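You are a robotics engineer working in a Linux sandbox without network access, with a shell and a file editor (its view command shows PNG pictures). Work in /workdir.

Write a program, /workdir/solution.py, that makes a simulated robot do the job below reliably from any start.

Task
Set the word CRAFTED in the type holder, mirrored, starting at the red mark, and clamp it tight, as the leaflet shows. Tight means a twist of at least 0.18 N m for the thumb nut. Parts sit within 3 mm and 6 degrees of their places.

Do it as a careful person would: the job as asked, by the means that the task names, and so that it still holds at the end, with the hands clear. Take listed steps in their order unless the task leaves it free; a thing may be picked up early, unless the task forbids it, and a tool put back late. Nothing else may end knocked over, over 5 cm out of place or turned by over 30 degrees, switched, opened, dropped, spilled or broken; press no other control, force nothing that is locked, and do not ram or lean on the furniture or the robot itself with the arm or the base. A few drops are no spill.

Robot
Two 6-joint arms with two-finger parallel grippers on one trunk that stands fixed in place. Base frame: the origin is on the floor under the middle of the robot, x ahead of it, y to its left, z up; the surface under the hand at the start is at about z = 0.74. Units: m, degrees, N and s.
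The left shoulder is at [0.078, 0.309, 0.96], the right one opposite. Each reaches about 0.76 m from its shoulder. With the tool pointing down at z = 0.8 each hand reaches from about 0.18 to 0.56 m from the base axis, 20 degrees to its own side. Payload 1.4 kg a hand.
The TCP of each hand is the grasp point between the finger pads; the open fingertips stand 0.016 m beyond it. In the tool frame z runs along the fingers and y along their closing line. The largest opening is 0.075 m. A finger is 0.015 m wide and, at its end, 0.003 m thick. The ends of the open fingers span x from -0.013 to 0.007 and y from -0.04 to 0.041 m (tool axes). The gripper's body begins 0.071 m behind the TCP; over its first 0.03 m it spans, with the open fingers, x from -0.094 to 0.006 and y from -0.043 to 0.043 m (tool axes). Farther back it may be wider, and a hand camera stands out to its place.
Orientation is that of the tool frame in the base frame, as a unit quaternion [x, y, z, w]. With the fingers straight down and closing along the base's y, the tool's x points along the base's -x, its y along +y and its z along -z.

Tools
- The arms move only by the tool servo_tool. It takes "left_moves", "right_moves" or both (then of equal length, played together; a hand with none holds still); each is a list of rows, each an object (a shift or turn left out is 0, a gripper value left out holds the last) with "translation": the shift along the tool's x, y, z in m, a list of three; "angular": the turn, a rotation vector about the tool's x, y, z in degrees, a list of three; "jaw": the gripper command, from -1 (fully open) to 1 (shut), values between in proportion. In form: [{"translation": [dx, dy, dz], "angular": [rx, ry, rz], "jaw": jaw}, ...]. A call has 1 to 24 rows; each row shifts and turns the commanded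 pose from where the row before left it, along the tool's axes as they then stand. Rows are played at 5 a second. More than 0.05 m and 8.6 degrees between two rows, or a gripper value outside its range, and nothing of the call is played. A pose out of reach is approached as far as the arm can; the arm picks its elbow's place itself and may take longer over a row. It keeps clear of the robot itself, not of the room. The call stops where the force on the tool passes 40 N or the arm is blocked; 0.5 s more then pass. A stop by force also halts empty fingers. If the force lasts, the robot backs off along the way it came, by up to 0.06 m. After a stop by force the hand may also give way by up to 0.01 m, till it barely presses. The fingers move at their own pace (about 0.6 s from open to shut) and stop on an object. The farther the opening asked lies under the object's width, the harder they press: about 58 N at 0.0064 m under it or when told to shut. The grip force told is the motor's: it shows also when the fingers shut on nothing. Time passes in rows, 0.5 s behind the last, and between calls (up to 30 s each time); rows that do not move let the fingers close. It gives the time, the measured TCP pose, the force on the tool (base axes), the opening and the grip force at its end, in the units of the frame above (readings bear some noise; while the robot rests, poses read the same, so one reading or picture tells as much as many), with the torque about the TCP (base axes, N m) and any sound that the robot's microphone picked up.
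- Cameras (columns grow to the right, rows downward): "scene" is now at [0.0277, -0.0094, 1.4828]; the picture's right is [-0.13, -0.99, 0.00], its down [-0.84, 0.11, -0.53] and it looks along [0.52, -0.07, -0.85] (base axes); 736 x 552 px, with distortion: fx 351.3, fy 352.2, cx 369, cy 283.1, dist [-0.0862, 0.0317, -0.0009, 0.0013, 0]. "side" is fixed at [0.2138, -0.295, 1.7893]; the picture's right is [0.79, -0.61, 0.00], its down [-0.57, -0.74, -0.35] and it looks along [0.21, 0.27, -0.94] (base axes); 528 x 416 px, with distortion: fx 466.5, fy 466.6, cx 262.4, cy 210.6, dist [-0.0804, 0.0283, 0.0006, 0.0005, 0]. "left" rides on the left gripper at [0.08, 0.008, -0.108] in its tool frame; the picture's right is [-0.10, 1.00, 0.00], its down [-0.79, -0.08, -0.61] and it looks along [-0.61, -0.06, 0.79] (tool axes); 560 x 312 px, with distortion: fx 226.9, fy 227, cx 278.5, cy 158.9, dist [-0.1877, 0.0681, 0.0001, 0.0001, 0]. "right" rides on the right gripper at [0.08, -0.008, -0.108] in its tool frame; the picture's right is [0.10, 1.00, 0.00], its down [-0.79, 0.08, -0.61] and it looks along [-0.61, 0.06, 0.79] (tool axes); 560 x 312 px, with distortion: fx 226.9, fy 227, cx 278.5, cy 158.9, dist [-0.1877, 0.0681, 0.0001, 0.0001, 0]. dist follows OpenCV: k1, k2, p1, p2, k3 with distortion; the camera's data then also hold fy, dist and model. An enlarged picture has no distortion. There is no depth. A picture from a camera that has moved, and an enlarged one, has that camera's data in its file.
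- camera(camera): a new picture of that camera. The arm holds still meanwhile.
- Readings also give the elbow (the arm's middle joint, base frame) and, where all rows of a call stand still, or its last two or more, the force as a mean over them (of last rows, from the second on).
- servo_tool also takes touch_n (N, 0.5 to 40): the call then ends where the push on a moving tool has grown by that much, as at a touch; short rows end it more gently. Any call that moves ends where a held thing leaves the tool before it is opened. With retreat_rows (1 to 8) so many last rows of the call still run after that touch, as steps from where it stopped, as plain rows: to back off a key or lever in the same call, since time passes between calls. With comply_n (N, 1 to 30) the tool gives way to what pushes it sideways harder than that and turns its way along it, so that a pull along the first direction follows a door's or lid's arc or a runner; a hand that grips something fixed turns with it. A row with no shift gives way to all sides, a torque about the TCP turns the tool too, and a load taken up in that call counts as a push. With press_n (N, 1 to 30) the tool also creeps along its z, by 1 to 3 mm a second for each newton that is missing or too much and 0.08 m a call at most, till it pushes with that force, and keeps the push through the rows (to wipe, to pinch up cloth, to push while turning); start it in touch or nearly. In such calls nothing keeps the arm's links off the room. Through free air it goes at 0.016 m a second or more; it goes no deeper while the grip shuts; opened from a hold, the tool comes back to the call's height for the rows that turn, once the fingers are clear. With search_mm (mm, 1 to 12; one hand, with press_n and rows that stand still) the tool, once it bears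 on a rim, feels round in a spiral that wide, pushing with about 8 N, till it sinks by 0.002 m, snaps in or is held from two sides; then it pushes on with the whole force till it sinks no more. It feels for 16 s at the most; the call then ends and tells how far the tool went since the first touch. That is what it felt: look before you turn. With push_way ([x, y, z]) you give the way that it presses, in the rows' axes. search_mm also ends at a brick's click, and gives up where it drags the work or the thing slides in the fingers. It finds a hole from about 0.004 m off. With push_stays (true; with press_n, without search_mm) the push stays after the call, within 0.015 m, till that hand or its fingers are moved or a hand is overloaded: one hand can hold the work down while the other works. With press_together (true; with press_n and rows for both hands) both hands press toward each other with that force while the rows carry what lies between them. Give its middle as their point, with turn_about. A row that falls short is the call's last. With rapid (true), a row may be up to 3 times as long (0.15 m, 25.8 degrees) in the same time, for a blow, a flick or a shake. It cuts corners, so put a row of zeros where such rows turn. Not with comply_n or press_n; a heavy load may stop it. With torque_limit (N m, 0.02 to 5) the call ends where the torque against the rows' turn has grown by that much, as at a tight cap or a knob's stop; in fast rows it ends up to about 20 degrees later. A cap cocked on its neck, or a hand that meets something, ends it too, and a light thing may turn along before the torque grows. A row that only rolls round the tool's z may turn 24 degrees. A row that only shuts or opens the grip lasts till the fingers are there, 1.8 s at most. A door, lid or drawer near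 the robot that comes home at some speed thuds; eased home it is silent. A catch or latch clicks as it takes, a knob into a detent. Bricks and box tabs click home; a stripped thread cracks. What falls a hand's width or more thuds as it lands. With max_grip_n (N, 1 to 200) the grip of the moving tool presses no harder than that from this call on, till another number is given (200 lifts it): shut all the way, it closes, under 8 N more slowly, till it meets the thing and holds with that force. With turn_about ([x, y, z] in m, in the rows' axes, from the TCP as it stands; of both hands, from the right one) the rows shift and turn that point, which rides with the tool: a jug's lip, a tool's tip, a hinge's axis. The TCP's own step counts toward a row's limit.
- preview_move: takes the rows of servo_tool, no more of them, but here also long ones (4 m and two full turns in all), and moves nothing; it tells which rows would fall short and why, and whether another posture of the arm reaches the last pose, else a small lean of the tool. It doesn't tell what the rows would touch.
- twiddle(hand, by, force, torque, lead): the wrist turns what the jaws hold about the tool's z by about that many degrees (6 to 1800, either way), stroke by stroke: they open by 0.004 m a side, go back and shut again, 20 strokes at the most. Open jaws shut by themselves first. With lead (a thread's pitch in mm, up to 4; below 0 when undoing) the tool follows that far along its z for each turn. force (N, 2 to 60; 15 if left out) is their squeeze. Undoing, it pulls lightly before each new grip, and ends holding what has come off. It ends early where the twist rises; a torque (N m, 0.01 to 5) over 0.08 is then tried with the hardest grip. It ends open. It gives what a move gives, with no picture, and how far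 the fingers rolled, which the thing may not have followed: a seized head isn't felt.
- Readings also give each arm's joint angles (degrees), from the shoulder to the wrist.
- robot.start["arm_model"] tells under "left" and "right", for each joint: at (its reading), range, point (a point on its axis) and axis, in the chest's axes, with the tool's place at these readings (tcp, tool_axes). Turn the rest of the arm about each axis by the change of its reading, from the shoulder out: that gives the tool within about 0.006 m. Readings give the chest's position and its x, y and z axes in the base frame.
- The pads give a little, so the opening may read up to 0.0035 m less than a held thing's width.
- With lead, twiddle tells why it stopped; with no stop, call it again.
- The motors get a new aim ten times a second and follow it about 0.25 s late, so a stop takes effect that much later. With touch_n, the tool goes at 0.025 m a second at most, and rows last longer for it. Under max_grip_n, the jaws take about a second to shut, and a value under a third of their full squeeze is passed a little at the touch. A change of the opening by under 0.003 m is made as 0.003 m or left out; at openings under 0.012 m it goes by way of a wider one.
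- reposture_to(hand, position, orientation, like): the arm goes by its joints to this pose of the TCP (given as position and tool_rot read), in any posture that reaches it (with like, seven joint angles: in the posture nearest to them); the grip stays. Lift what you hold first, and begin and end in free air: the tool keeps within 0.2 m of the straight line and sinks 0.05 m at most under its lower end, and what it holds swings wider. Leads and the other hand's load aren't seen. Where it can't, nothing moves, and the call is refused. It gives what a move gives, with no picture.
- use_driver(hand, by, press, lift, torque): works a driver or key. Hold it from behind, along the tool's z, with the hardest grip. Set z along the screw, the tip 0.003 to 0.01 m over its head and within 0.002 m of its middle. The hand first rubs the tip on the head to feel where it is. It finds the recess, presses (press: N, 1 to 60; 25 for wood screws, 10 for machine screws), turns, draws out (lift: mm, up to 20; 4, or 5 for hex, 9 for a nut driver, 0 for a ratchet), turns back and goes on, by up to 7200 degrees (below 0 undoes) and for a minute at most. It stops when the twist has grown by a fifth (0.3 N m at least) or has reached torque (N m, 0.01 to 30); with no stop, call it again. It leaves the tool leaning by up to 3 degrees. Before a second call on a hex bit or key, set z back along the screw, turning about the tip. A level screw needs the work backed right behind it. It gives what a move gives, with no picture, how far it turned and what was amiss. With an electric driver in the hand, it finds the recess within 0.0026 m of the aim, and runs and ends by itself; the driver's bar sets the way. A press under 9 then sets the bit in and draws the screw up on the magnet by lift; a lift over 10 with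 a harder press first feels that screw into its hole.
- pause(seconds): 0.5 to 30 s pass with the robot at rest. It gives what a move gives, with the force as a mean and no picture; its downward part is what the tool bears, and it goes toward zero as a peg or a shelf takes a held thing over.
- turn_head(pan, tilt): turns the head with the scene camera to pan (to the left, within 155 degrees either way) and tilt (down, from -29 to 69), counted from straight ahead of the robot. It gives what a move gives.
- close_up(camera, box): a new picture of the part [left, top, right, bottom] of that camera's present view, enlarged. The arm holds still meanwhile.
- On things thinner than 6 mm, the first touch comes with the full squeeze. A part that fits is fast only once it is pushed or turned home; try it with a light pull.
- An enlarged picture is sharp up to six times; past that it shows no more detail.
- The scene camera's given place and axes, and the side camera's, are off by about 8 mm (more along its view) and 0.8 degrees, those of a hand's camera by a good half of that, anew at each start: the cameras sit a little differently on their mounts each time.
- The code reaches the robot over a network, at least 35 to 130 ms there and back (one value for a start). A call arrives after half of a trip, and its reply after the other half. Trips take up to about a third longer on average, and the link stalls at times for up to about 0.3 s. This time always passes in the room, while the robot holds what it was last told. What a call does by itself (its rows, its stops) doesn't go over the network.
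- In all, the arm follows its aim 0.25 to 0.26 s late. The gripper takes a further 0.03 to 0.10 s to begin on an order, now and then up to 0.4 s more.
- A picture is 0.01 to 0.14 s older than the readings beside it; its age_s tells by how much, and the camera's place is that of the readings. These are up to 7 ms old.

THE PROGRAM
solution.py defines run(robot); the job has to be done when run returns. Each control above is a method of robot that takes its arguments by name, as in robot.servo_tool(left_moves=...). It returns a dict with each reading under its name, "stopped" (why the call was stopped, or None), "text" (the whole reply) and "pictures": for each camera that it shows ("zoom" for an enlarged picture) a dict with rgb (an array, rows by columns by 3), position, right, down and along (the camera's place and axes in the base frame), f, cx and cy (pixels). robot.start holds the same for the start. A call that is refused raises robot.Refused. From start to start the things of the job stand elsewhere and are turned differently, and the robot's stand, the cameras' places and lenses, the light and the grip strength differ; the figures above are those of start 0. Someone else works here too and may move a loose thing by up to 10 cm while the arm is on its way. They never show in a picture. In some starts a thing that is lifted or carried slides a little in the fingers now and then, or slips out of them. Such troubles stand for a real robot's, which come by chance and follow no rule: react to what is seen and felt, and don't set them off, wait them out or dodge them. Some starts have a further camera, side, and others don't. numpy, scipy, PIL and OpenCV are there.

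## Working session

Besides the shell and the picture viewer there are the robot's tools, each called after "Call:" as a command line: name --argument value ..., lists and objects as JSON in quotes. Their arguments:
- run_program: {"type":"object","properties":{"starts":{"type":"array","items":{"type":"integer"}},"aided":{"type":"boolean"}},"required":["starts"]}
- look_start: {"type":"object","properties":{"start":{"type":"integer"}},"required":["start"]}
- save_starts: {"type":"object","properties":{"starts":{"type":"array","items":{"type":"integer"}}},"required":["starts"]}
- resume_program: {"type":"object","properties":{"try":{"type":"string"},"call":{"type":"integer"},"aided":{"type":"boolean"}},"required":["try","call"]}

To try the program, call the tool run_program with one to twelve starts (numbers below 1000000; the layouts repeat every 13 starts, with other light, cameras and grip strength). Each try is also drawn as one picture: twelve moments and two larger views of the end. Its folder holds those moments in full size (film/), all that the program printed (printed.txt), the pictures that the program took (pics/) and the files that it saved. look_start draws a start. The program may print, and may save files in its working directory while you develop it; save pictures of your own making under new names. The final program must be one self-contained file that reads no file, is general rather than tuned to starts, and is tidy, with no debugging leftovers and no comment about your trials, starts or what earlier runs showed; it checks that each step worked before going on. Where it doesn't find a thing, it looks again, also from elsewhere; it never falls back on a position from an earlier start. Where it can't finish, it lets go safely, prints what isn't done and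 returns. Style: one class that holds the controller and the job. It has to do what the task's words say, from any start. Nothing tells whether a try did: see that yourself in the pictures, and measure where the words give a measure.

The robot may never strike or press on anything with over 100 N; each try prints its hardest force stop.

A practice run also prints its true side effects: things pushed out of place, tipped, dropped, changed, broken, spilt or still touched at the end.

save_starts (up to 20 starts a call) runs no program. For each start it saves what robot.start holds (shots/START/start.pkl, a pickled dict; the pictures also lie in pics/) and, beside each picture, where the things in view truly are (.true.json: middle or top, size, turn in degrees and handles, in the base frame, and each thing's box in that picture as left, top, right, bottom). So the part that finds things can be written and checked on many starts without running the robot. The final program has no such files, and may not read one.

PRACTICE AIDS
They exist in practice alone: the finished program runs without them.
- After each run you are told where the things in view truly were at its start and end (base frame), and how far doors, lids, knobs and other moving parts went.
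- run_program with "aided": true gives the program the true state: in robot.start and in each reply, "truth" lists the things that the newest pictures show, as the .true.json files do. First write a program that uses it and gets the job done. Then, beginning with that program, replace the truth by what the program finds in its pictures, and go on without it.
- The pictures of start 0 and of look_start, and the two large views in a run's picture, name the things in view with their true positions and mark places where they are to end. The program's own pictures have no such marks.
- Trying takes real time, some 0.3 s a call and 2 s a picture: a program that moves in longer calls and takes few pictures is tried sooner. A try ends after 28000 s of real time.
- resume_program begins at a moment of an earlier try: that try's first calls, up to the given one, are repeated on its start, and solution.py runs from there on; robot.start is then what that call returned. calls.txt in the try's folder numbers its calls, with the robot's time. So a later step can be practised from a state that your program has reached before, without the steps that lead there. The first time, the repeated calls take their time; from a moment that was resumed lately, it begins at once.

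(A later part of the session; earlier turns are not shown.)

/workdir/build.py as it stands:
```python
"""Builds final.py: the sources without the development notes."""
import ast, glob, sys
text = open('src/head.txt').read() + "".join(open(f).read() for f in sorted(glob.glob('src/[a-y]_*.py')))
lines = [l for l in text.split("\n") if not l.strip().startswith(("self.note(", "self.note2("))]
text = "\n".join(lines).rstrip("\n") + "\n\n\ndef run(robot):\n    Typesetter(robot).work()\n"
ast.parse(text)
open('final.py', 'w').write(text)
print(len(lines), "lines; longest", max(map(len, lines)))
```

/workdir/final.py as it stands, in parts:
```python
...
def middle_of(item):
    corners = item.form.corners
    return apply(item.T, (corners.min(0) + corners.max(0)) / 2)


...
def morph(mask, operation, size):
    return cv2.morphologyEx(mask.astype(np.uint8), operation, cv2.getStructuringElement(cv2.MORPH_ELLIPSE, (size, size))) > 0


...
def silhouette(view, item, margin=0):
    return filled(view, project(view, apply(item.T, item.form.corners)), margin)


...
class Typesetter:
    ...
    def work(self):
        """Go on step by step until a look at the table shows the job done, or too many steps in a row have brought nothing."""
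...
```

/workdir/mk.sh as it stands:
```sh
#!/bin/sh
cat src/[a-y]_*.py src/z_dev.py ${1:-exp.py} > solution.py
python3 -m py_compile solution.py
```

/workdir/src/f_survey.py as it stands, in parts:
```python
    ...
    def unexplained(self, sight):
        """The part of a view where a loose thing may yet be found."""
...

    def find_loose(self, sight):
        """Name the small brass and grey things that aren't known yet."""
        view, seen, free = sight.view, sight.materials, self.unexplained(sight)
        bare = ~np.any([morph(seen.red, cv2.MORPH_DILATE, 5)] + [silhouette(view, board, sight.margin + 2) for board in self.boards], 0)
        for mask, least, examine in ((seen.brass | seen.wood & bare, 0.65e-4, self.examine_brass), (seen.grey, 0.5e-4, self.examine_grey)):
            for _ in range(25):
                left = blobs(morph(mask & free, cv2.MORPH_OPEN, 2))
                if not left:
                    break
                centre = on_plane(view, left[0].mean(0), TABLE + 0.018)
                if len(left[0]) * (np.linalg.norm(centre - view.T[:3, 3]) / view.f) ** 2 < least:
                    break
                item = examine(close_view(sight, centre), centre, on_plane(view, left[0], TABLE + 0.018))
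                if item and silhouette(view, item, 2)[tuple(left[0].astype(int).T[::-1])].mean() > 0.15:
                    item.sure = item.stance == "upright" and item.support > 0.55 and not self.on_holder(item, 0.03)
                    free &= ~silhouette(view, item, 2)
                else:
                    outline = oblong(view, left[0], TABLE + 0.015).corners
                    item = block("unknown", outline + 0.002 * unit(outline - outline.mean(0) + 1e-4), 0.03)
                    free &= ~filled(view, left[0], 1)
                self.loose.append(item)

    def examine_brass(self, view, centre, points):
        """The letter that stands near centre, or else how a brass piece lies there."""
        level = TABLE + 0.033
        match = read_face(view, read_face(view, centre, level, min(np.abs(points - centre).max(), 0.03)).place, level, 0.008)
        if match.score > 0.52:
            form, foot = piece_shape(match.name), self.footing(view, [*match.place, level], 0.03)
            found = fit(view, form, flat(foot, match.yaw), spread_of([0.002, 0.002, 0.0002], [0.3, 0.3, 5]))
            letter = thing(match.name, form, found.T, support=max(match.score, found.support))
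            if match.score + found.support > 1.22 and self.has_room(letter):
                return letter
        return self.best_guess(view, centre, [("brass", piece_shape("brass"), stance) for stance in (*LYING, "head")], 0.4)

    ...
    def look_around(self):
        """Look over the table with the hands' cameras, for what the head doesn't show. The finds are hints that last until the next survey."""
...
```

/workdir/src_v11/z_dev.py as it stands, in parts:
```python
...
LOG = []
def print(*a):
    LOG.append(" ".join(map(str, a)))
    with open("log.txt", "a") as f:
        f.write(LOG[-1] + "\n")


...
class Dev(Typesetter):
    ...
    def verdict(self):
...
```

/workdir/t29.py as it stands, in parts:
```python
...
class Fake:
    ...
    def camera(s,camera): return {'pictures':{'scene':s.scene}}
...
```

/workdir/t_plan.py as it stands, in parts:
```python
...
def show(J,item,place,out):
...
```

```bash
cd /workdir && python3 - <<'EOF'
from ed import sub
s=open('src/f_survey.py').read()
a=s.index('    def find_loose(self, sight):'); b=s.index('    def examine_brass(')
s=s[:a]+'''    def find_loose(self, sight):
        """Name the small brass and grey things that aren't known yet. Of a letter that has sunk into the slot, little may show."""
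        view, seen, free = sight.view, sight.materials, self.unexplained(sight)
        bare = ~np.any([morph(seen.red, cv2.MORPH_DILATE, 5)] + [silhouette(view, board, sight.margin + 2) for board in self.boards], 0)
        brass = seen.brass | seen.wood & bare
        for mask, least, examine in ((brass, 0.65e-4, self.examine_brass), (seen.grey, 0.5e-4, self.examine_grey),
                                     (brass & silhouette(view, self.holder), 0.25e-4, self.examine_brass)):
'''+s[s.index('            for _ in range(25):',a):]
open('src/f_survey.py','w').write(s)
EOF
python3 build.py; export OMP_NUM_THREADS=1 OPENBLAS_NUM_THREADS=1; timeout 300 python3 t29.py final.py 074_start152 0 250 | sed -e "s/('[EGRDPTF]', 'u', \[[^]]*\], [0-9.]*, '')//g" | cut -c1-500; sed -n 1,205p src/z_dev.py
```

```text
2080 lines; longest 152
7 0 False 0 [('brass', 'h', [0.435, 0.194, 0.755], 0.59, ''), , , , ('C', 'u', [0.56, 0.365, 0.761], 0.91, ''), , , , , ('nut', 'u', [0.34, -0.11, 0.745], 0.66, ''), ('nut', 'u', [0.511, -0.244, 0.751], 0.75, ''), ('spacer', 'u', [0.433, -0.261, 0.752], 0.78, '')]
71 0 False 0 [('brass', 'f', [0.435, 0.192, 0.749], 0.62, ''), , , , , , , , ('C', 'u', [0.381, -0.001, 0.755], 0.94, ''), ('nut', 'u', [0.34, -0.11, 0.745], 0.63, ''), ('nut', 'u', [0.511, -0.244, 0.751], 0.71, ''), ('spacer', 'u', [0.433, -0.261, 0.752], 0.77, '')]
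115 0 False 0 [('brass', 'f', [0.435, 0.192, 0.749], 0.62, ''), , , , , , , , ('nut', 'u', [0.34, -0.11, 0.745], 0.63, ''), ('nut', 'u', [0.511, -0.244, 0.751], 0.71, ''), ('spacer', 'u', [0.433, -0.261, 0.752], 0.77, ''), ('brass', 'f', [0.535, -0.011, 0.76], 0.5, 'ON')]
136 0 False 0 [('brass', 'f', [0.435, 0.192, 0.749], 0.62, ''), , , , , , , , ('nut', 'u', [0.511, -0.244, 0.751], 0.71, ''), ('spacer', 'u', [0.433, -0.261, 0.752], 0.77, ''), ('brass', 's', [0.538, -0.009, 0.757], 0.48, 'ON'), ('nut', 'u', [0.34, -0.11, 0.745], 0.69, '')]
165 0 False 0 [, , , , , , , ('nut', 'u', [0.511, -0.244, 0.751], 0.71, ''), ('spacer', 'u', [0.433, -0.261, 0.752], 0.77, ''), ('nut', 'u', [0.34, -0.11, 0.745], 0.69, ''), ('A', 'u', [0.398, 0.032, 0.755], 0.95, ''), ('brass', 'f', [0.535, -0.011, 0.76], 0.5, 'ON')]
203 0 False 0 [, , , , , , ('nut', 'u', [0.511, -0.244, 0.751], 0.71, ''), ('spacer', 'u', [0.433, -0.261, 0.752], 0.77, ''), ('nut', 'u', [0.34, -0.11, 0.745], 0.69, ''), ('A', 'u', [0.398, 0.032, 0.755], 0.95, ''), , ('brass', 'f', [0.538, -0.011, 0.76], 0.49, 'ON')]
248 0 False 0 [, , , , , , ('nut', 'u', [0.511, -0.244, 0.751], 0.71, ''), ('spacer', 'u', [0.433, -0.261, 0.752], 0.77, ''), ('nut', 'u', [0.34, -0.11, 0.745], 0.69, ''), ('A', 'u', [0.398, 0.032, 0.755], 0.95, ''), , ('brass', 'f', [0.538, -0.011, 0.76], 0.52, 'ON')]


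import pickle, time, sys, builtins
LOG = []


def print(*a):
    LOG.append(" ".join(map(str, a)))
    with open("log.txt", "a") as f:
        f.write(LOG[-1] + "\n")


plain_locate = locate


def locate(view, form, T, spread, covers, reach, axis=UP):
    r = plain_locate(view, form, T, spread, covers, reach, axis)
    Dev.found = r
    with open("looks.pkl", "ab") as f:
        pickle.dump(dict(call=view.call, viewT=view.T, form=form, T=T, spread=spread, covers=covers, reach=reach, axis=axis, found=r, by=sys._getframe(1).f_code.co_name), f)
    return r


np.set_printoptions(precision=2, suppress=True, linewidth=200)


def overlay(view, parts, covers=()):
    im = view.rgb[:, :, ::-1].astype(np.uint8).copy()
    for k, (form, T) in enumerate(parts):
        idx = visible_edges(view, form, T, covers)
        for p in project(view, apply(T, form.points[idx]))[::2]:
            cv2.circle(im, (int(p[0] * 16), int(p[1] * 16)), 8, [(255, 0, 255), (0, 255, 255), (255, 255, 0)][k % 3], -1, cv2.LINE_AA, 4)
    return im


class Dev(Typesetter):
    count = 0
    calls = 0
    loud = False
    truth = []

    def note(self, *a):
        out = []
        for v in a:
            if isinstance(v, np.ndarray) and v.shape == (6,):
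                v = np.r_[v[:3] * 1e3, np.degrees(v[3:])].round(1)
            out.append(round(v, 4) if isinstance(v, float) else v)
        print(f"[{self.calls} t{self.reply['t']:.0f}]", *out)

    def note2(self, *a):
        if self.loud or a[0] in ("stud", "take", "plate") or (a[0] == "row" and a[1] in ROW[len(self.row):][:1] and len(self.row) >= self.known - 1): self.note(*a)

    known = 0

    def survey(self):
        self.known = len(self.row) + 1
        super().survey()
        if self.overview is not None:
            v = self.overview; im = v.rgb[:, :, ::-1].astype(np.uint8).copy()
            for it in self.obstacles():
                h = cv2.convexHull(project(v, apply(it.T, it.form.corners)).astype(np.int32))
                cv2.polylines(im, [h], True, (255, 0, 255))
                if it in self.loose: cv2.putText(im, it.name[:2], tuple(map(int, h[:, 0].min(0) - [0, 3])), 0, 0.4, (255, 255, 255))
            cv2.imwrite(f"v{self.calls:04d}_survey.jpg", im)
        self.dump(f"s{self.calls}.pkl")

    def call(self, control, **k):
        self.calls += 1
        if self.calls > 1800:
            self.calls = 0
            self.verdict()
            raise SystemError("too long")
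        r = super().call(control, **k)
        if r.get("truth"):
            self.truth = r["truth"]
        extra = {a: b for a, b in r.items() if control not in ("close_up", "camera") and not a.startswith(("left_", "right_", "chest", "head", "text", "pictures", "truth", "stop")) and a != "t" and "allow a turn" not in a}
        if extra:
            self.note("EXTRA", control, str(extra)[:300])
        if r.get("stopped"):
            self.note("STOP", control, r["stopped"])
        if "sound" in r.get("text", "") or "heard" in r.get("text", ""):
            self.note("SOUND", [l for l in r["text"].split("\n") if "sound" in l or "heard" in l])
        return r

    def snap(self, tag, view, parts, covers=()):
        self.count += 1
        cv2.imwrite(f"v{self.calls:04d}_{tag}.jpg", overlay(view, parts, covers), [cv2.IMWRITE_JPEG_QUALITY, 90])

    def inspect(self, item, name):
        super().inspect(item, name)
        new = self.loose[-1]
        t = self.true_of(new)
        self.note("inspected", name, new.name, new.stance, round(new.support, 2), "lean", round(lean_of(new.T)), round(middle_of(new)[2], 3), t and (t["name"][-8:], t["centre"][2], t.get("tilt")))

    def true_of(self, item):
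        m = middle_of(item)
        c = [t for t in self.truth if "board" not in t["name"] and "centre" in t]
        return min(c, key=lambda t: np.linalg.norm(m - t["centre"])) if c else None

    def look(self, arm, item, reach, view):
        before, tool = item.T, self.tool(arm)
        r = super().look(arm, item, reach, view)
        t = self.true_of(item) if item is not self.holder else None
        if t:
            last = self.__dict__.setdefault("lasts", {}).get(t["name"])
            if last and last[0] > self.calls - 14 and np.linalg.norm(np.subtract(last[1], t["centre"])) > 0.0015:
                self.note("MOVED", t["name"], (np.subtract(t["centre"], last[1]) * 1e3).round())
            self.lasts[t["name"]] = (self.calls, t["centre"])
        if self.loud or not r or self.found.support < 0.58: self.note("look", arm.name[0], item.name, "ok" if r else "FAIL", round(self.found.support, 2), self.found.count, "item", gap(before, item.T), "tool", gap(tool, self.tool(arm)))
        self.snap("look_" + item.name, view, [(self.assembly(item), item.T)], self.covers(arm, item))
        return r

    def look_at_held(self, arm, view):
        tool, item = self.tool(arm), arm.held
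        before = arm.hold
        r = super().look_at_held(arm, view)
        if self.loud or not r or np.linalg.norm(gap(before, arm.hold)[:3]) > 0.002: self.note("held", item.name, "ok" if r else "FAIL", round(self.found.support, 2), gap(before, arm.hold))
        self.snap("held_" + item.name, view, [(item.form, tool @ arm.hold)], self.covers(arm, item))
        return r

    def dump(self, name="state.pkl"):
        d = {k: v for k, v in self.__dict__.items() if k not in ("robot", "reply", "efforts", "overview")}
        v = self.overview
        d["overview"] = v and (dict(rgb=v.rgb.astype(np.uint8), f=v.f, cx=v.centre[0], cy=v.centre[1]), v.T)
        pickle.dump(d, open(name, "wb"))

    def zoom(self, *a):
        view = super().zoom(*a)
        view.call = self.calls
        return view

    def verdict(self):
        self.head_view(OVERVIEW, 1.3)
        h = [t for t in self.truth if t["name"] == "type holder"]
        out = []
        for t in self.truth * bool(h):
            p = apply(inv(flat([*h[0]["centre"][:2], TABLE], h[0]["yaw"])), t["centre"]) / MM
            if abs(p[0]) < 125 and abs(p[1]) < 35 and t is not h[0]:
                out.append(f"{t['name'].split()[-1]}({p[0]:.0f},{p[1]:.0f},{p[2]:.0f})")
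        self.note("end", " ".join(out))
        troubles = [l[18:-1] for l in LOG if l.startswith("Looking again")]
        builtins.print(f"cpu {time.process_time():.0f}; setbacks {len(troubles)}: " + "; ".join(f"{t} x{troubles.count(t)}" for t in dict.fromkeys(troubles))[:400], [l for l in LOG if l.startswith("Not done")])

    @classmethod
    def load(cls, robot, path, calls=0):
        J = cls.__new__(cls)
        J.__dict__.update(pickle.load(open("/workdir/runs/" + path, "rb")))
        J.robot, J.reply = robot, robot.start
        J.overview = J.overview and view_of(*J.overview)
        for k, v in Typesetter(Record(start=pickle.load(open("/workdir/shots/0/start.pkl", "rb")))).__dict__.items():
            J.__dict__.setdefault(k, v)
        for item in J.obstacles():
            item.floor = FLOORS[0]
        if "t" not in J.reply:
            J.call("pause", seconds=0.5)
        return J

    def resync(self):
        for arm in self.arms:
            p, r = self.reply[arm.name + "_position"], self.reply[arm.name + "_tool_rot"]
            arm.aim = self.reading(arm.name); arm.goal = ik(arm.base, arm.aim); arm.way = np.zeros(6); arm.lag = LAG_ON.copy(); arm.slack = np.zeros(6)
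            self.call("reposture_to", hand=arm.name, position=p, orientation=r)

    def tell(self, tag, arm):
        r = self.reply
        lines = [l for l in r["text"].split("\n") if not l.startswith(("left_", "right_", "chest", "head", "t:", "truth")) and "allow a turn" not in l]
        self.note(tag, (self.tool(arm)[:3, 3] * 1e3).round(1), r[arm.name + "_ft_force"], r[arm.name + "_torque"], arm.opening, arm.read.round(1).tolist(), " | ".join(lines)[:420])

    def peek(self, names, tag="peek", point=None):
        v = self.head_view(self.holder.T[:3, 3] if point is None else point, 5.5)
        self.snap(tag, v, [])
        self.note([(t["name"], t["centre"], t.get("yaw"), t.get("tilt")) for t in self.truth if any(n in t["name"] for n in names) and apart(t["centre"], self.holder.T) < 0.15])

    def follow(self, arm, path, jaw=None, **options):
        before = arm.read
        r = super().follow(arm, path, jaw, **options)
        with open("moves.pkl", "ab") as f:
            pickle.dump(dict(arm=arm.name, before=before, path=np.array(path), way=arm.way, lag=arm.lag, read=arm.read, held=arm.held and arm.held.name,
                             by=sys._getframe(2).f_code.co_name), f)
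        return r


def records(path):
    with open("/workdir/runs/" + path, "rb") as f:
        while True:
            try:
                yield pickle.load(f)
            except EOFError:
                return


def revive(J, run, call, item):
    """The state in the middle of a move with a held thing, from the logs."""
    J.call("pause", seconds=0.5)
    m = min(records(run + "/moves.pkl"), key=lambda m: np.abs(m["read"] - next(a for a in J.arms if a.name == m["arm"]).read).max() + 99 * (m["held"] is None))
    arm = next(a for a in J.arms if a.name == m["arm"])
    arm.goal, arm.way, arm.lag, arm.parked = m["path"][-1], m["way"], m["lag"], False
    arm.aim = fk(arm.base, arm.goal + arm.way * np.where(arm.way == APPROACH, arm.lag, LAG_BACK))
    arm.slack, arm.looked_from = -APPROACH * PLAY, arm.read
    d = [d for d in records(run + "/looks.pkl") if d["call"] == call and d["by"] == "look_at_held"][-1]
    tool = d["viewT"] @ inv(arm.eye)
    arm.error[9:] = 0
    arm.error[9:] = gap(J.tool(arm), tool)
    arm.held, arm.hold, arm.hold_known = item, inv(tool) @ d["T"], True
    return arm
```

```bash
cd /workdir && cat > exp_la.py <<'EOF'


class Done(Exception):
    pass


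class Short(Dev):
    first = None

    def survey(self):
        super().survey()
        self.first = len(self.row) if self.first is None else self.first
        if len(self.row) > self.first:
            raise Done


def run(robot):
    robot.start['pictures'] = {c: robot.camera(camera=c)['pictures'][c] for c in ('scene', 'left', 'right')}
    J = Short(robot)
    with suppress(Done):
        J.work()
    show = lambda items: [(i.name, i.stance[0], middle_of(i)[:2].round(3).tolist()) for i in items]
    n = len(J.loose)
    print("HEAD", show(J.loose))
    J.look_around()
    print("HINTS", show(J.loose[n:]))
    J.loose = []
    J.look_around()
    print("ALL", show(J.loose))
    J.verdict()
    builtins.print("\n".join(l[:700] for l in LOG if " face " not in l and "EXTRA" not in l and " take " not in l)[-5500:])
EOF
./mk.sh exp_la.py; sed -n 112,116p runs/074_start152/calls.txt
```

```text
112 225.0 s servo_tool
113 229.2 s servo_tool
114 230.1 s reposture_to
115 230.1 s close_up
116 230.3 s close_up
```

Call:
resume_program --try "074_start145" --call 353

```text
start 145: the program ran to its end; ended at 1127 s after 182 calls; force stops 0; side effects: none; picture: runs/075_start145/film.png
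truly, at the start (base frame, m): type holder middle [0.503, 0.021, 0.758], turned -91.0 degrees; brass letter c middle [0.519, 0.34, 0.761], turned -93.0 degrees; brass letter r middle [0.691, 0.289, 0.755], turned -115.0 degrees; brass letter a middle [0.404, 0.225, 0.748], turned -109.0 degrees; brass letter f middle [0.563, 0.14, 0.755], turned 61.0 degrees; brass letter t middle [0.498, 0.18, 0.761], turned -8.0 degrees; brass letter e middle [0.485, 0.327, 0.761], turned 22.0 degrees; brass letter d middle [0.573, 0.21, 0.761], turned 172.0 degrees; blank spacer middle [0.566, -0.086, 0.752], turned -63.0 degrees; clamp plate middle [0.575, -0.235, 0.756], turned -90.0 degrees; thumb nut middle [0.505, -0.23, 0.751], turned 90.0 degrees; thumb nut middle [0.43, -0.024, 0.745], turned 42.0 degrees; brass letter p middle [0.459, 0.285, 0.761], turned 81.0 degrees; brass letter g middle [0.512, 0.278, 0.761], turned -102.0 degrees; letter board middle [0.512, 0.278, 0.743], turned -97.0 degrees; clamp plate board middle [0.54, -0.235, 0.747], turned -90.0 degrees
truly, at the end (base frame, m): type holder middle [0.503, 0.021, 0.758], turned -91.0 degrees; brass letter c middle [0.503, -0.03, 0.765], turned -91.0 degrees; brass letter r middle [0.503, -0.015, 0.765], turned -91.0 degrees; brass letter a middle [0.503, 0.002, 0.765], turned -91.0 degrees; brass letter f middle [0.563, 0.14, 0.755], turned 61.0 degrees; brass letter t middle [0.498, 0.18, 0.761], turned -8.0 degrees; brass letter e middle [0.485, 0.327, 0.761], turned 22.0 degrees; brass letter d middle [0.573, 0.21, 0.761], turned 171.0 degrees; blank spacer middle [0.566, -0.086, 0.752], turned -63.0 degrees; clamp plate middle [0.575, -0.235, 0.756], turned -90.0 degrees; thumb nut middle [0.505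, -0.23, 0.751], turned 90.0 degrees; thumb nut middle [0.43, -0.024, 0.745], turned 42.0 degrees; clamp plate board middle [0.54, -0.235, 0.747], turned -90.0 degrees; brass letter p middle [0.459, 0.285, 0.761], turned 81.0 degrees; yellow duster middle [0.541, 0.534, 0.75], its own corners [[0.682, 0.457, 0.741], [0.616, 0.642, 0.741], [0.437, 0.636, 0.743], [0.431, 0.46, 0.741]], 58% lying open; brass letter g middle [0.512, 0.278, 0.761], turned -102.0 degrees
cpu 28; setbacks 0:  []
[9 t801] plate 0.85 0.754 0.745
[9 t801] row C 0.8 0.1 -0.3
[9 t801] row R 0.86 0.0 -0.4
[11 t801] survey 12 [('F', 'u', 0.92)]
[41 t866] advance A upright right (array([0.29, 0.  ]), -135) [25.0, 29.0, 129.0, 39.0, -0.0, -7.0]
[63 t911] plate 0.85 0.754 0.745
[65 t911] survey 12 [('F', 'u', 0.92)]
[65 t911] advance A upright left direct [-50.0, 37.0, 106.0, 37.0, -19.0, 88.0]
[82 t952] held A ok 0.84 [ 0.9 -0.1  2.1  0.2  1.6  0.2]
[82 t952] line_up A [-0.9  0.7 13.7  0.2  1.3 -0.2]
[83 t955] lowered -0.0003
[93 t968] plate 0.85 0.754 0.745
[93 t968] row A 0.84 -0.8 -0.3
HEAD [('P', 'u', [0.463, 0.284]), ('nut', 'u', [0.43, -0.024]), ('nut', 'u', [0.504, -0.232]), ('spacer', 'u', [0.566, -0.089]), ('G', 'u', [0.516, 0.277]), ('D', 'u', [0.576, 0.208]), ('F', 'u', [0.565, 0.138]), ('E', 'u', [0.489, 0.326]), ('T', 'u', [0.501, 0.179])]
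HINTS [('unknown', 'u', [0.478, 0.094]), ('nut', 'u', [0.489, 0.153])]
ALL [('nut', 'u', [0.426, -0.02]), ('D', 'u', [0.58, 0.211]), ('T', 'u', [0.505, 0.182]), ('F', 'u', [0.569, 0.14]), ('spacer', 'u', [0.568, -0.086]), ('nut', 'u', [0.503, -0.227]), ('G', 'u', [0.509, 0.278]), ('P', 'u', [0.457, 0.285]), ('E', 'u', [0.485, 0.33])]
[179 t1127] end
```

Call:
resume_program --try "074_start152" --call 114

```text
start 152: the program ran to its end; ended at 726 s after 236 calls; force stops 0; side effects: none; picture: runs/076_start152/film.png
truly, at the start (base frame, m): type holder middle [0.54, 0.021, 0.758], turned -95.0 degrees; brass letter c middle [0.56, 0.361, 0.761], turned -160.0 degrees; brass letter r middle [0.587, 0.305, 0.761], turned -1.0 degrees; brass letter a middle [0.433, 0.191, 0.749], turned 103.0 degrees; brass letter f middle [0.657, 0.091, 0.755], turned -5.0 degrees; brass letter t middle [0.558, 0.184, 0.761], turned -137.0 degrees; brass letter e middle [0.383, 0.306, 0.755], turned -84.0 degrees; brass letter d middle [0.597, 0.269, 0.761], turned -85.0 degrees; blank spacer middle [0.428, -0.262, 0.752], turned 44.0 degrees; clamp plate middle [0.576, -0.25, 0.756], turned -89.0 degrees; thumb nut middle [0.506, -0.246, 0.751], turned 91.0 degrees; thumb nut middle [0.337, -0.111, 0.745], turned -145.0 degrees; brass letter p middle [0.491, 0.269, 0.761], turned 89.0 degrees; brass letter g middle [0.544, 0.269, 0.761], turned -94.0 degrees; letter board middle [0.544, 0.269, 0.743], turned -90.0 degrees; clamp plate board middle [0.541, -0.251, 0.747], turned -89.0 degrees
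truly, at the end (base frame, m): type holder middle [0.54, 0.021, 0.758], turned -95.0 degrees; brass letter c middle [0.537, -0.029, 0.765], turned -95.0 degrees; brass letter r middle [0.587, 0.305, 0.761], turned -1.0 degrees; brass letter a middle [0.433, 0.191, 0.749], turned 103.0 degrees; brass letter f middle [0.657, 0.091, 0.755], turned -5.0 degrees; brass letter t middle [0.558, 0.184, 0.761], turned -137.0 degrees; brass letter e middle [0.383, 0.306, 0.755], turned -84.0 degrees; brass letter d middle [0.597, 0.269, 0.761], turned -85.0 degrees; blank spacer middle [0.428, -0.262, 0.752], turned 44.0 degrees; clamp plate middle [0.576, -0.25, 0.756], turned -89.0 degrees; thumb nut middle [0.506, -0.246, 0.751], turned 91.0 degrees; thumb nut middle [0.337, -0.111, 0.745], turned -145.0 degrees; clamp plate board middle [0.541, -0.251, 0.747], turned -89.0 degrees; brass letter p middle [0.491, 0.269, 0.761], turned 89.0 degrees; yellow duster middle [0.541, 0.534, 0.75], its own corners [[0.682, 0.457, 0.741], [0.617, 0.642, 0.741], [0.438, 0.636, 0.743], [0.431, 0.459, 0.741]], 58% lying open; brass letter g middle [0.544, 0.269, 0.761], turned -94.0 degrees
cpu 94; setbacks 2: the right arm doesn't reach that far x1; something stops the hand above the brass x1 []
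[9 t235] plate 0.88 0.754 0.745
[15 t235] survey 14 [('brass', 'f', 0.59), ('brass', 's', 0.5)]
[48 t312] inspected C brass front 0.6 lean 40 0.774 None
[48 t312] advance brass front right (array([0.41, 0.07]), -165) [32.0, 61.0, 58.0, 47.0, -5.0, 20.0]
[51 t332] look r brass ok 0.55 213 item [ 0.9  1.1  0.7 -0.9  8.9 -0.5] tool [-7.3 -9.6 -7.6 -0.5 -0.2  0.3]
Looking again, as the right arm doesn't reach that far.
[56 t339] plate 0.88 0.754 0.745
[62 t339] survey 14 [('brass', 'f', 0.62), ('brass', 'f', 0.49)]
[65 t356] inspected C brass side 0.69 lean 45 0.771 None
[65 t356] advance brass side right (array([0.39, 0.08]), 175) [26.0, 56.0, 71.0, 29.0, 26.0, -45.0]
[75 t402] look r brass ok 0.57 220 item [ 0.5 -0.4 -0.9  0.4 -1.2  0.2] tool [-1.   1.4  2.4 -0.   0.   0.1]
Looking again, as something stops the hand above the brass.
[83 t420] survey 14 [('brass', 'f', 0.62), ('brass', 'h', 0.46)]
[87 t435] inspected C brass front 0.64 lean 46 0.765 None
[87 t435] advance brass front right (array([0.38, 0.07]), -173) [28.0, 63.0, 53.0, 45.0, 18.0, -42.0]
[99 t479] held brass ok 0.32 [-3.4  1.1 -5.2 -0.5 10.4  1.4]
[114 t501] survey 14 [('brass', 'f', 0.62)]
[114 t501] advance C upright right direct [54.0, 50.0, 85.0, 18.0, -23.0, 39.0]
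[133 t549] line_up C [-0.2 -0.3  9.7 -0.2  0.1 -0. ]
[134 t551] lowered -0.0041
[143 t564] row C 0.88 -0.8 -0.0
HEAD [('brass', 'f', [0.434, 0.192]), ('G', 'u', [0.544, 0.272]), ('R', 'u', [0.587, 0.309]), ('F', 'u', [0.659, 0.095]), ('nut', 'u', [0.34, -0.11]), ('nut', 'u', [0.511, -0.244]), ('spacer', 'u', [0.433, -0.261]), ('P', 'u', [0.491, 0.271]), ('E', 'u', [0.383, 0.308]), ('D', 'u', [0.597, 0.273]), ('T', 'u', [0.559, 0.187])]
HINTS [('brass', 's', [0.472, -0.231])]
ALL [('E', 'u', [0.383, 0.309]), ('brass', 'f', [0.436, 0.193]), ('T', 'u', [0.561, 0.187]), ('P', 'u', [0.493, 0.271]), ('F', 'u', [0.661, 0.093]), ('G', 'u', [0.546, 0.272]), ('nut', 'u', [0.341, -0.109]), ('D', 'u', [0.596, 0.274]), ('R', 'u', [0.579, 0.312]), ('spacer', 'u', [0.424, -0.264]), ('nut', 'u', [0.506, -0.246])]
[233 t726] end
```

```bash
cd /workdir && python3 build.py && python3 chk.py && cp final.py solution.py && cp final.py final_v5.py && cp -r src src_v12 && diff final_v4.py final_v5.py
```

```text
2080 lines; longest 152
unused top: ['__init__']
dups []
unused local examine_grey {'_points'}
585,586c585,589
< def sight_of(view, closer):
<     """A wide view sorted into materials, with the part that shows the table; closer takes a close view of a point."""
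---
> def sight_of(view, closer, margin=2):
>     """A wide view sorted into materials, with the part that shows the table.
> 
>     closer takes a close view of a point, and known things may show by margin (pixels) beside their places.
>     """
589,590c592,593
<     table &= on_plane(view, np.indices(table.shape)[::-1].transpose(1, 2, 0), TABLE)[..., 0] > 0.25
<     return Record(view=view, materials=seen, table=table, closer=closer, close_views=[])
---
>     table &= on_plane(view, np.indices(table.shape)[::-1].transpose(1, 2, 0), TABLE)[..., 0] > 0.215
>     return Record(view=view, materials=seen, table=table, closer=closer, margin=margin, close_views=[])
856a860
> LOOKOUTS = ((12, 100, 78), (24, 80, 68))
1355,1357c1359,1360
<             if name == SPACER and (found.support < 0.5 or any(item.name == SPACER and item.sure for item in self.loose)):
<                 break
<             if found.support < 0.35 or abs(y) > 0.0013:
---
>             elsewhere = any(item.name == name and item.sure for item in self.loose)
>             if found.support < (0.35 if name in GLYPHS else 0.58 if elsewhere else 0.5) or abs(y) > 0.0013:
1388c1391
<         holder = silhouette(view, self.holder, 2)
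---
>         holder = silhouette(view, self.holder, sight.margin)
1391c1394
<             free &= ~silhouette(view, item, 2)
---
>             free &= ~silhouette(view, item, sight.margin)
1393c1396
<             free &= ~silhouette(view, self.plate, 2) | morph(seen.brass, cv2.MORPH_OPEN, 4)
---
>             free &= ~silhouette(view, self.plate, sight.margin) | morph(seen.brass, cv2.MORPH_OPEN, 4)
1395c1398
<             free &= ~filled(view, project(view, apply(self.holder.T, np.array(box(x - 3, x + 3, -3, 3, HOLDER_TOP, STUD_TOP)) * MM)), 2)
---
>             free &= ~filled(view, project(view, apply(self.holder.T, np.array(box(x - 3, x + 3, -3, 3, HOLDER_TOP, STUD_TOP)) * MM)), sight.margin)
1403c1406
<         """Name the small brass and grey things that aren't known yet."""
---
>         """Name the small brass and grey things that aren't known yet. Of a letter that has sunk into the slot, little may show."""
1405,1406c1408,1411
<         bare = ~np.any([silhouette(view, item, 4) for item in [self.holder, *self.boards]], 0)
<         for mask, least, examine in ((seen.brass | seen.wood & bare, 0.65e-4, self.examine_brass), (seen.grey, 0.5e-4, self.examine_grey)):
---
>         bare = ~np.any([morph(seen.red, cv2.MORPH_DILATE, 5)] + [silhouette(view, board, sight.margin + 2) for board in self.boards], 0)
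>         brass = seen.brass | seen.wood & bare
>         for mask, least, examine in ((brass, 0.65e-4, self.examine_brass), (seen.grey, 0.5e-4, self.examine_grey),
>                                      (brass & silhouette(view, self.holder), 0.25e-4, self.examine_brass)):
1468,1469c1473,1475
<         """Whether a thing can be where it seems to be, and not inside the holder or what sits in it."""
<         return clearance(middle_of(item)[None, None], [self.holder, *self.mounted()])[0] > 0.003
---
>         """Whether a thing can be where it seems to be, and not inside the holder, what sits in it, or the leaflet."""
>         solids = [self.holder, *self.mounted(), *(other for other in self.fixtures if other.name == "leaflet")]
>         return clearance(middle_of(item)[None, None], solids)[0] > 0.003
1500,1509c1506,1514
<         """Look over the table with the hands' cameras, for what the head doesn't show. What seems to lie on the holder is only a hint."""
<         known = len(self.loose)
<         for arm in self.arms:
<             for swing in (-35, -5, 25):
<                 self.hover(arm, np.array([swing * arm.outward, 20, 75, 55, 0, 0]), jaw=-1)
<                 ahead = self.tool(arm) @ arm.eye @ [0, 0, 0.2, 1]
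<                 sight = sight_of(self.glance(arm, ahead[:3], 1.2), lambda point: self.glance(arm, point, 2.5))
<                 if self.plate is None:
<                     self.find_plate(sight)
<                 self.find_loose(sight)
---
>         """Look over the table with the hands' cameras, for what the head doesn't show. The finds are hints that last until the next survey."""
>         known, self.overview = len(self.loose), None
>         for arm, swing, posture in product(self.arms, (-40, -10, 20), LOOKOUTS):
>             self.hover(arm, np.array([swing * arm.outward, *posture, 0, 0]), jaw=-1)
>             ahead = apply(self.tool(arm) @ arm.eye, [0, -0.05, 0.2])
>             sight = sight_of(self.glance(arm, ahead, 1.4), lambda point: self.glance(arm, point, 2.5), 10)
>             if self.plate is None:
>                 self.find_plate(sight)
>             self.find_loose(sight)
1511c1516
<             item.support *= not self.on_holder(item)
---
>             item.support, item.sure = 0.0, False
1514,1516c1519,1526
<         """The loose thing of this name that is nearest to a place; doubtful things are inspected until one is sure."""
<         for looked_around in (False, True):
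<             alike = [name] + ["brass"] * (name in GLYPHS) + ["unknown"] + [SPACER, "nut"] * (name not in GLYPHS and looked_around)
---
>         """The loose thing of this name that is nearest to a place; doubtful things are inspected until one is sure.
> 
>         If none is, the head surveys afresh; only if that doesn't help do the hands look around.
>         """
>         for widely in (False, True):
>             if widely and self.stalls % 2:
>                 self.look_around()
>             alike = [name] + ["brass"] * (name in GLYPHS) + ["unknown"] + [SPACER, "nut"] * (name not in GLYPHS and widely)
1525,1526d1534
<             if not looked_around:
<                 self.look_around()
```

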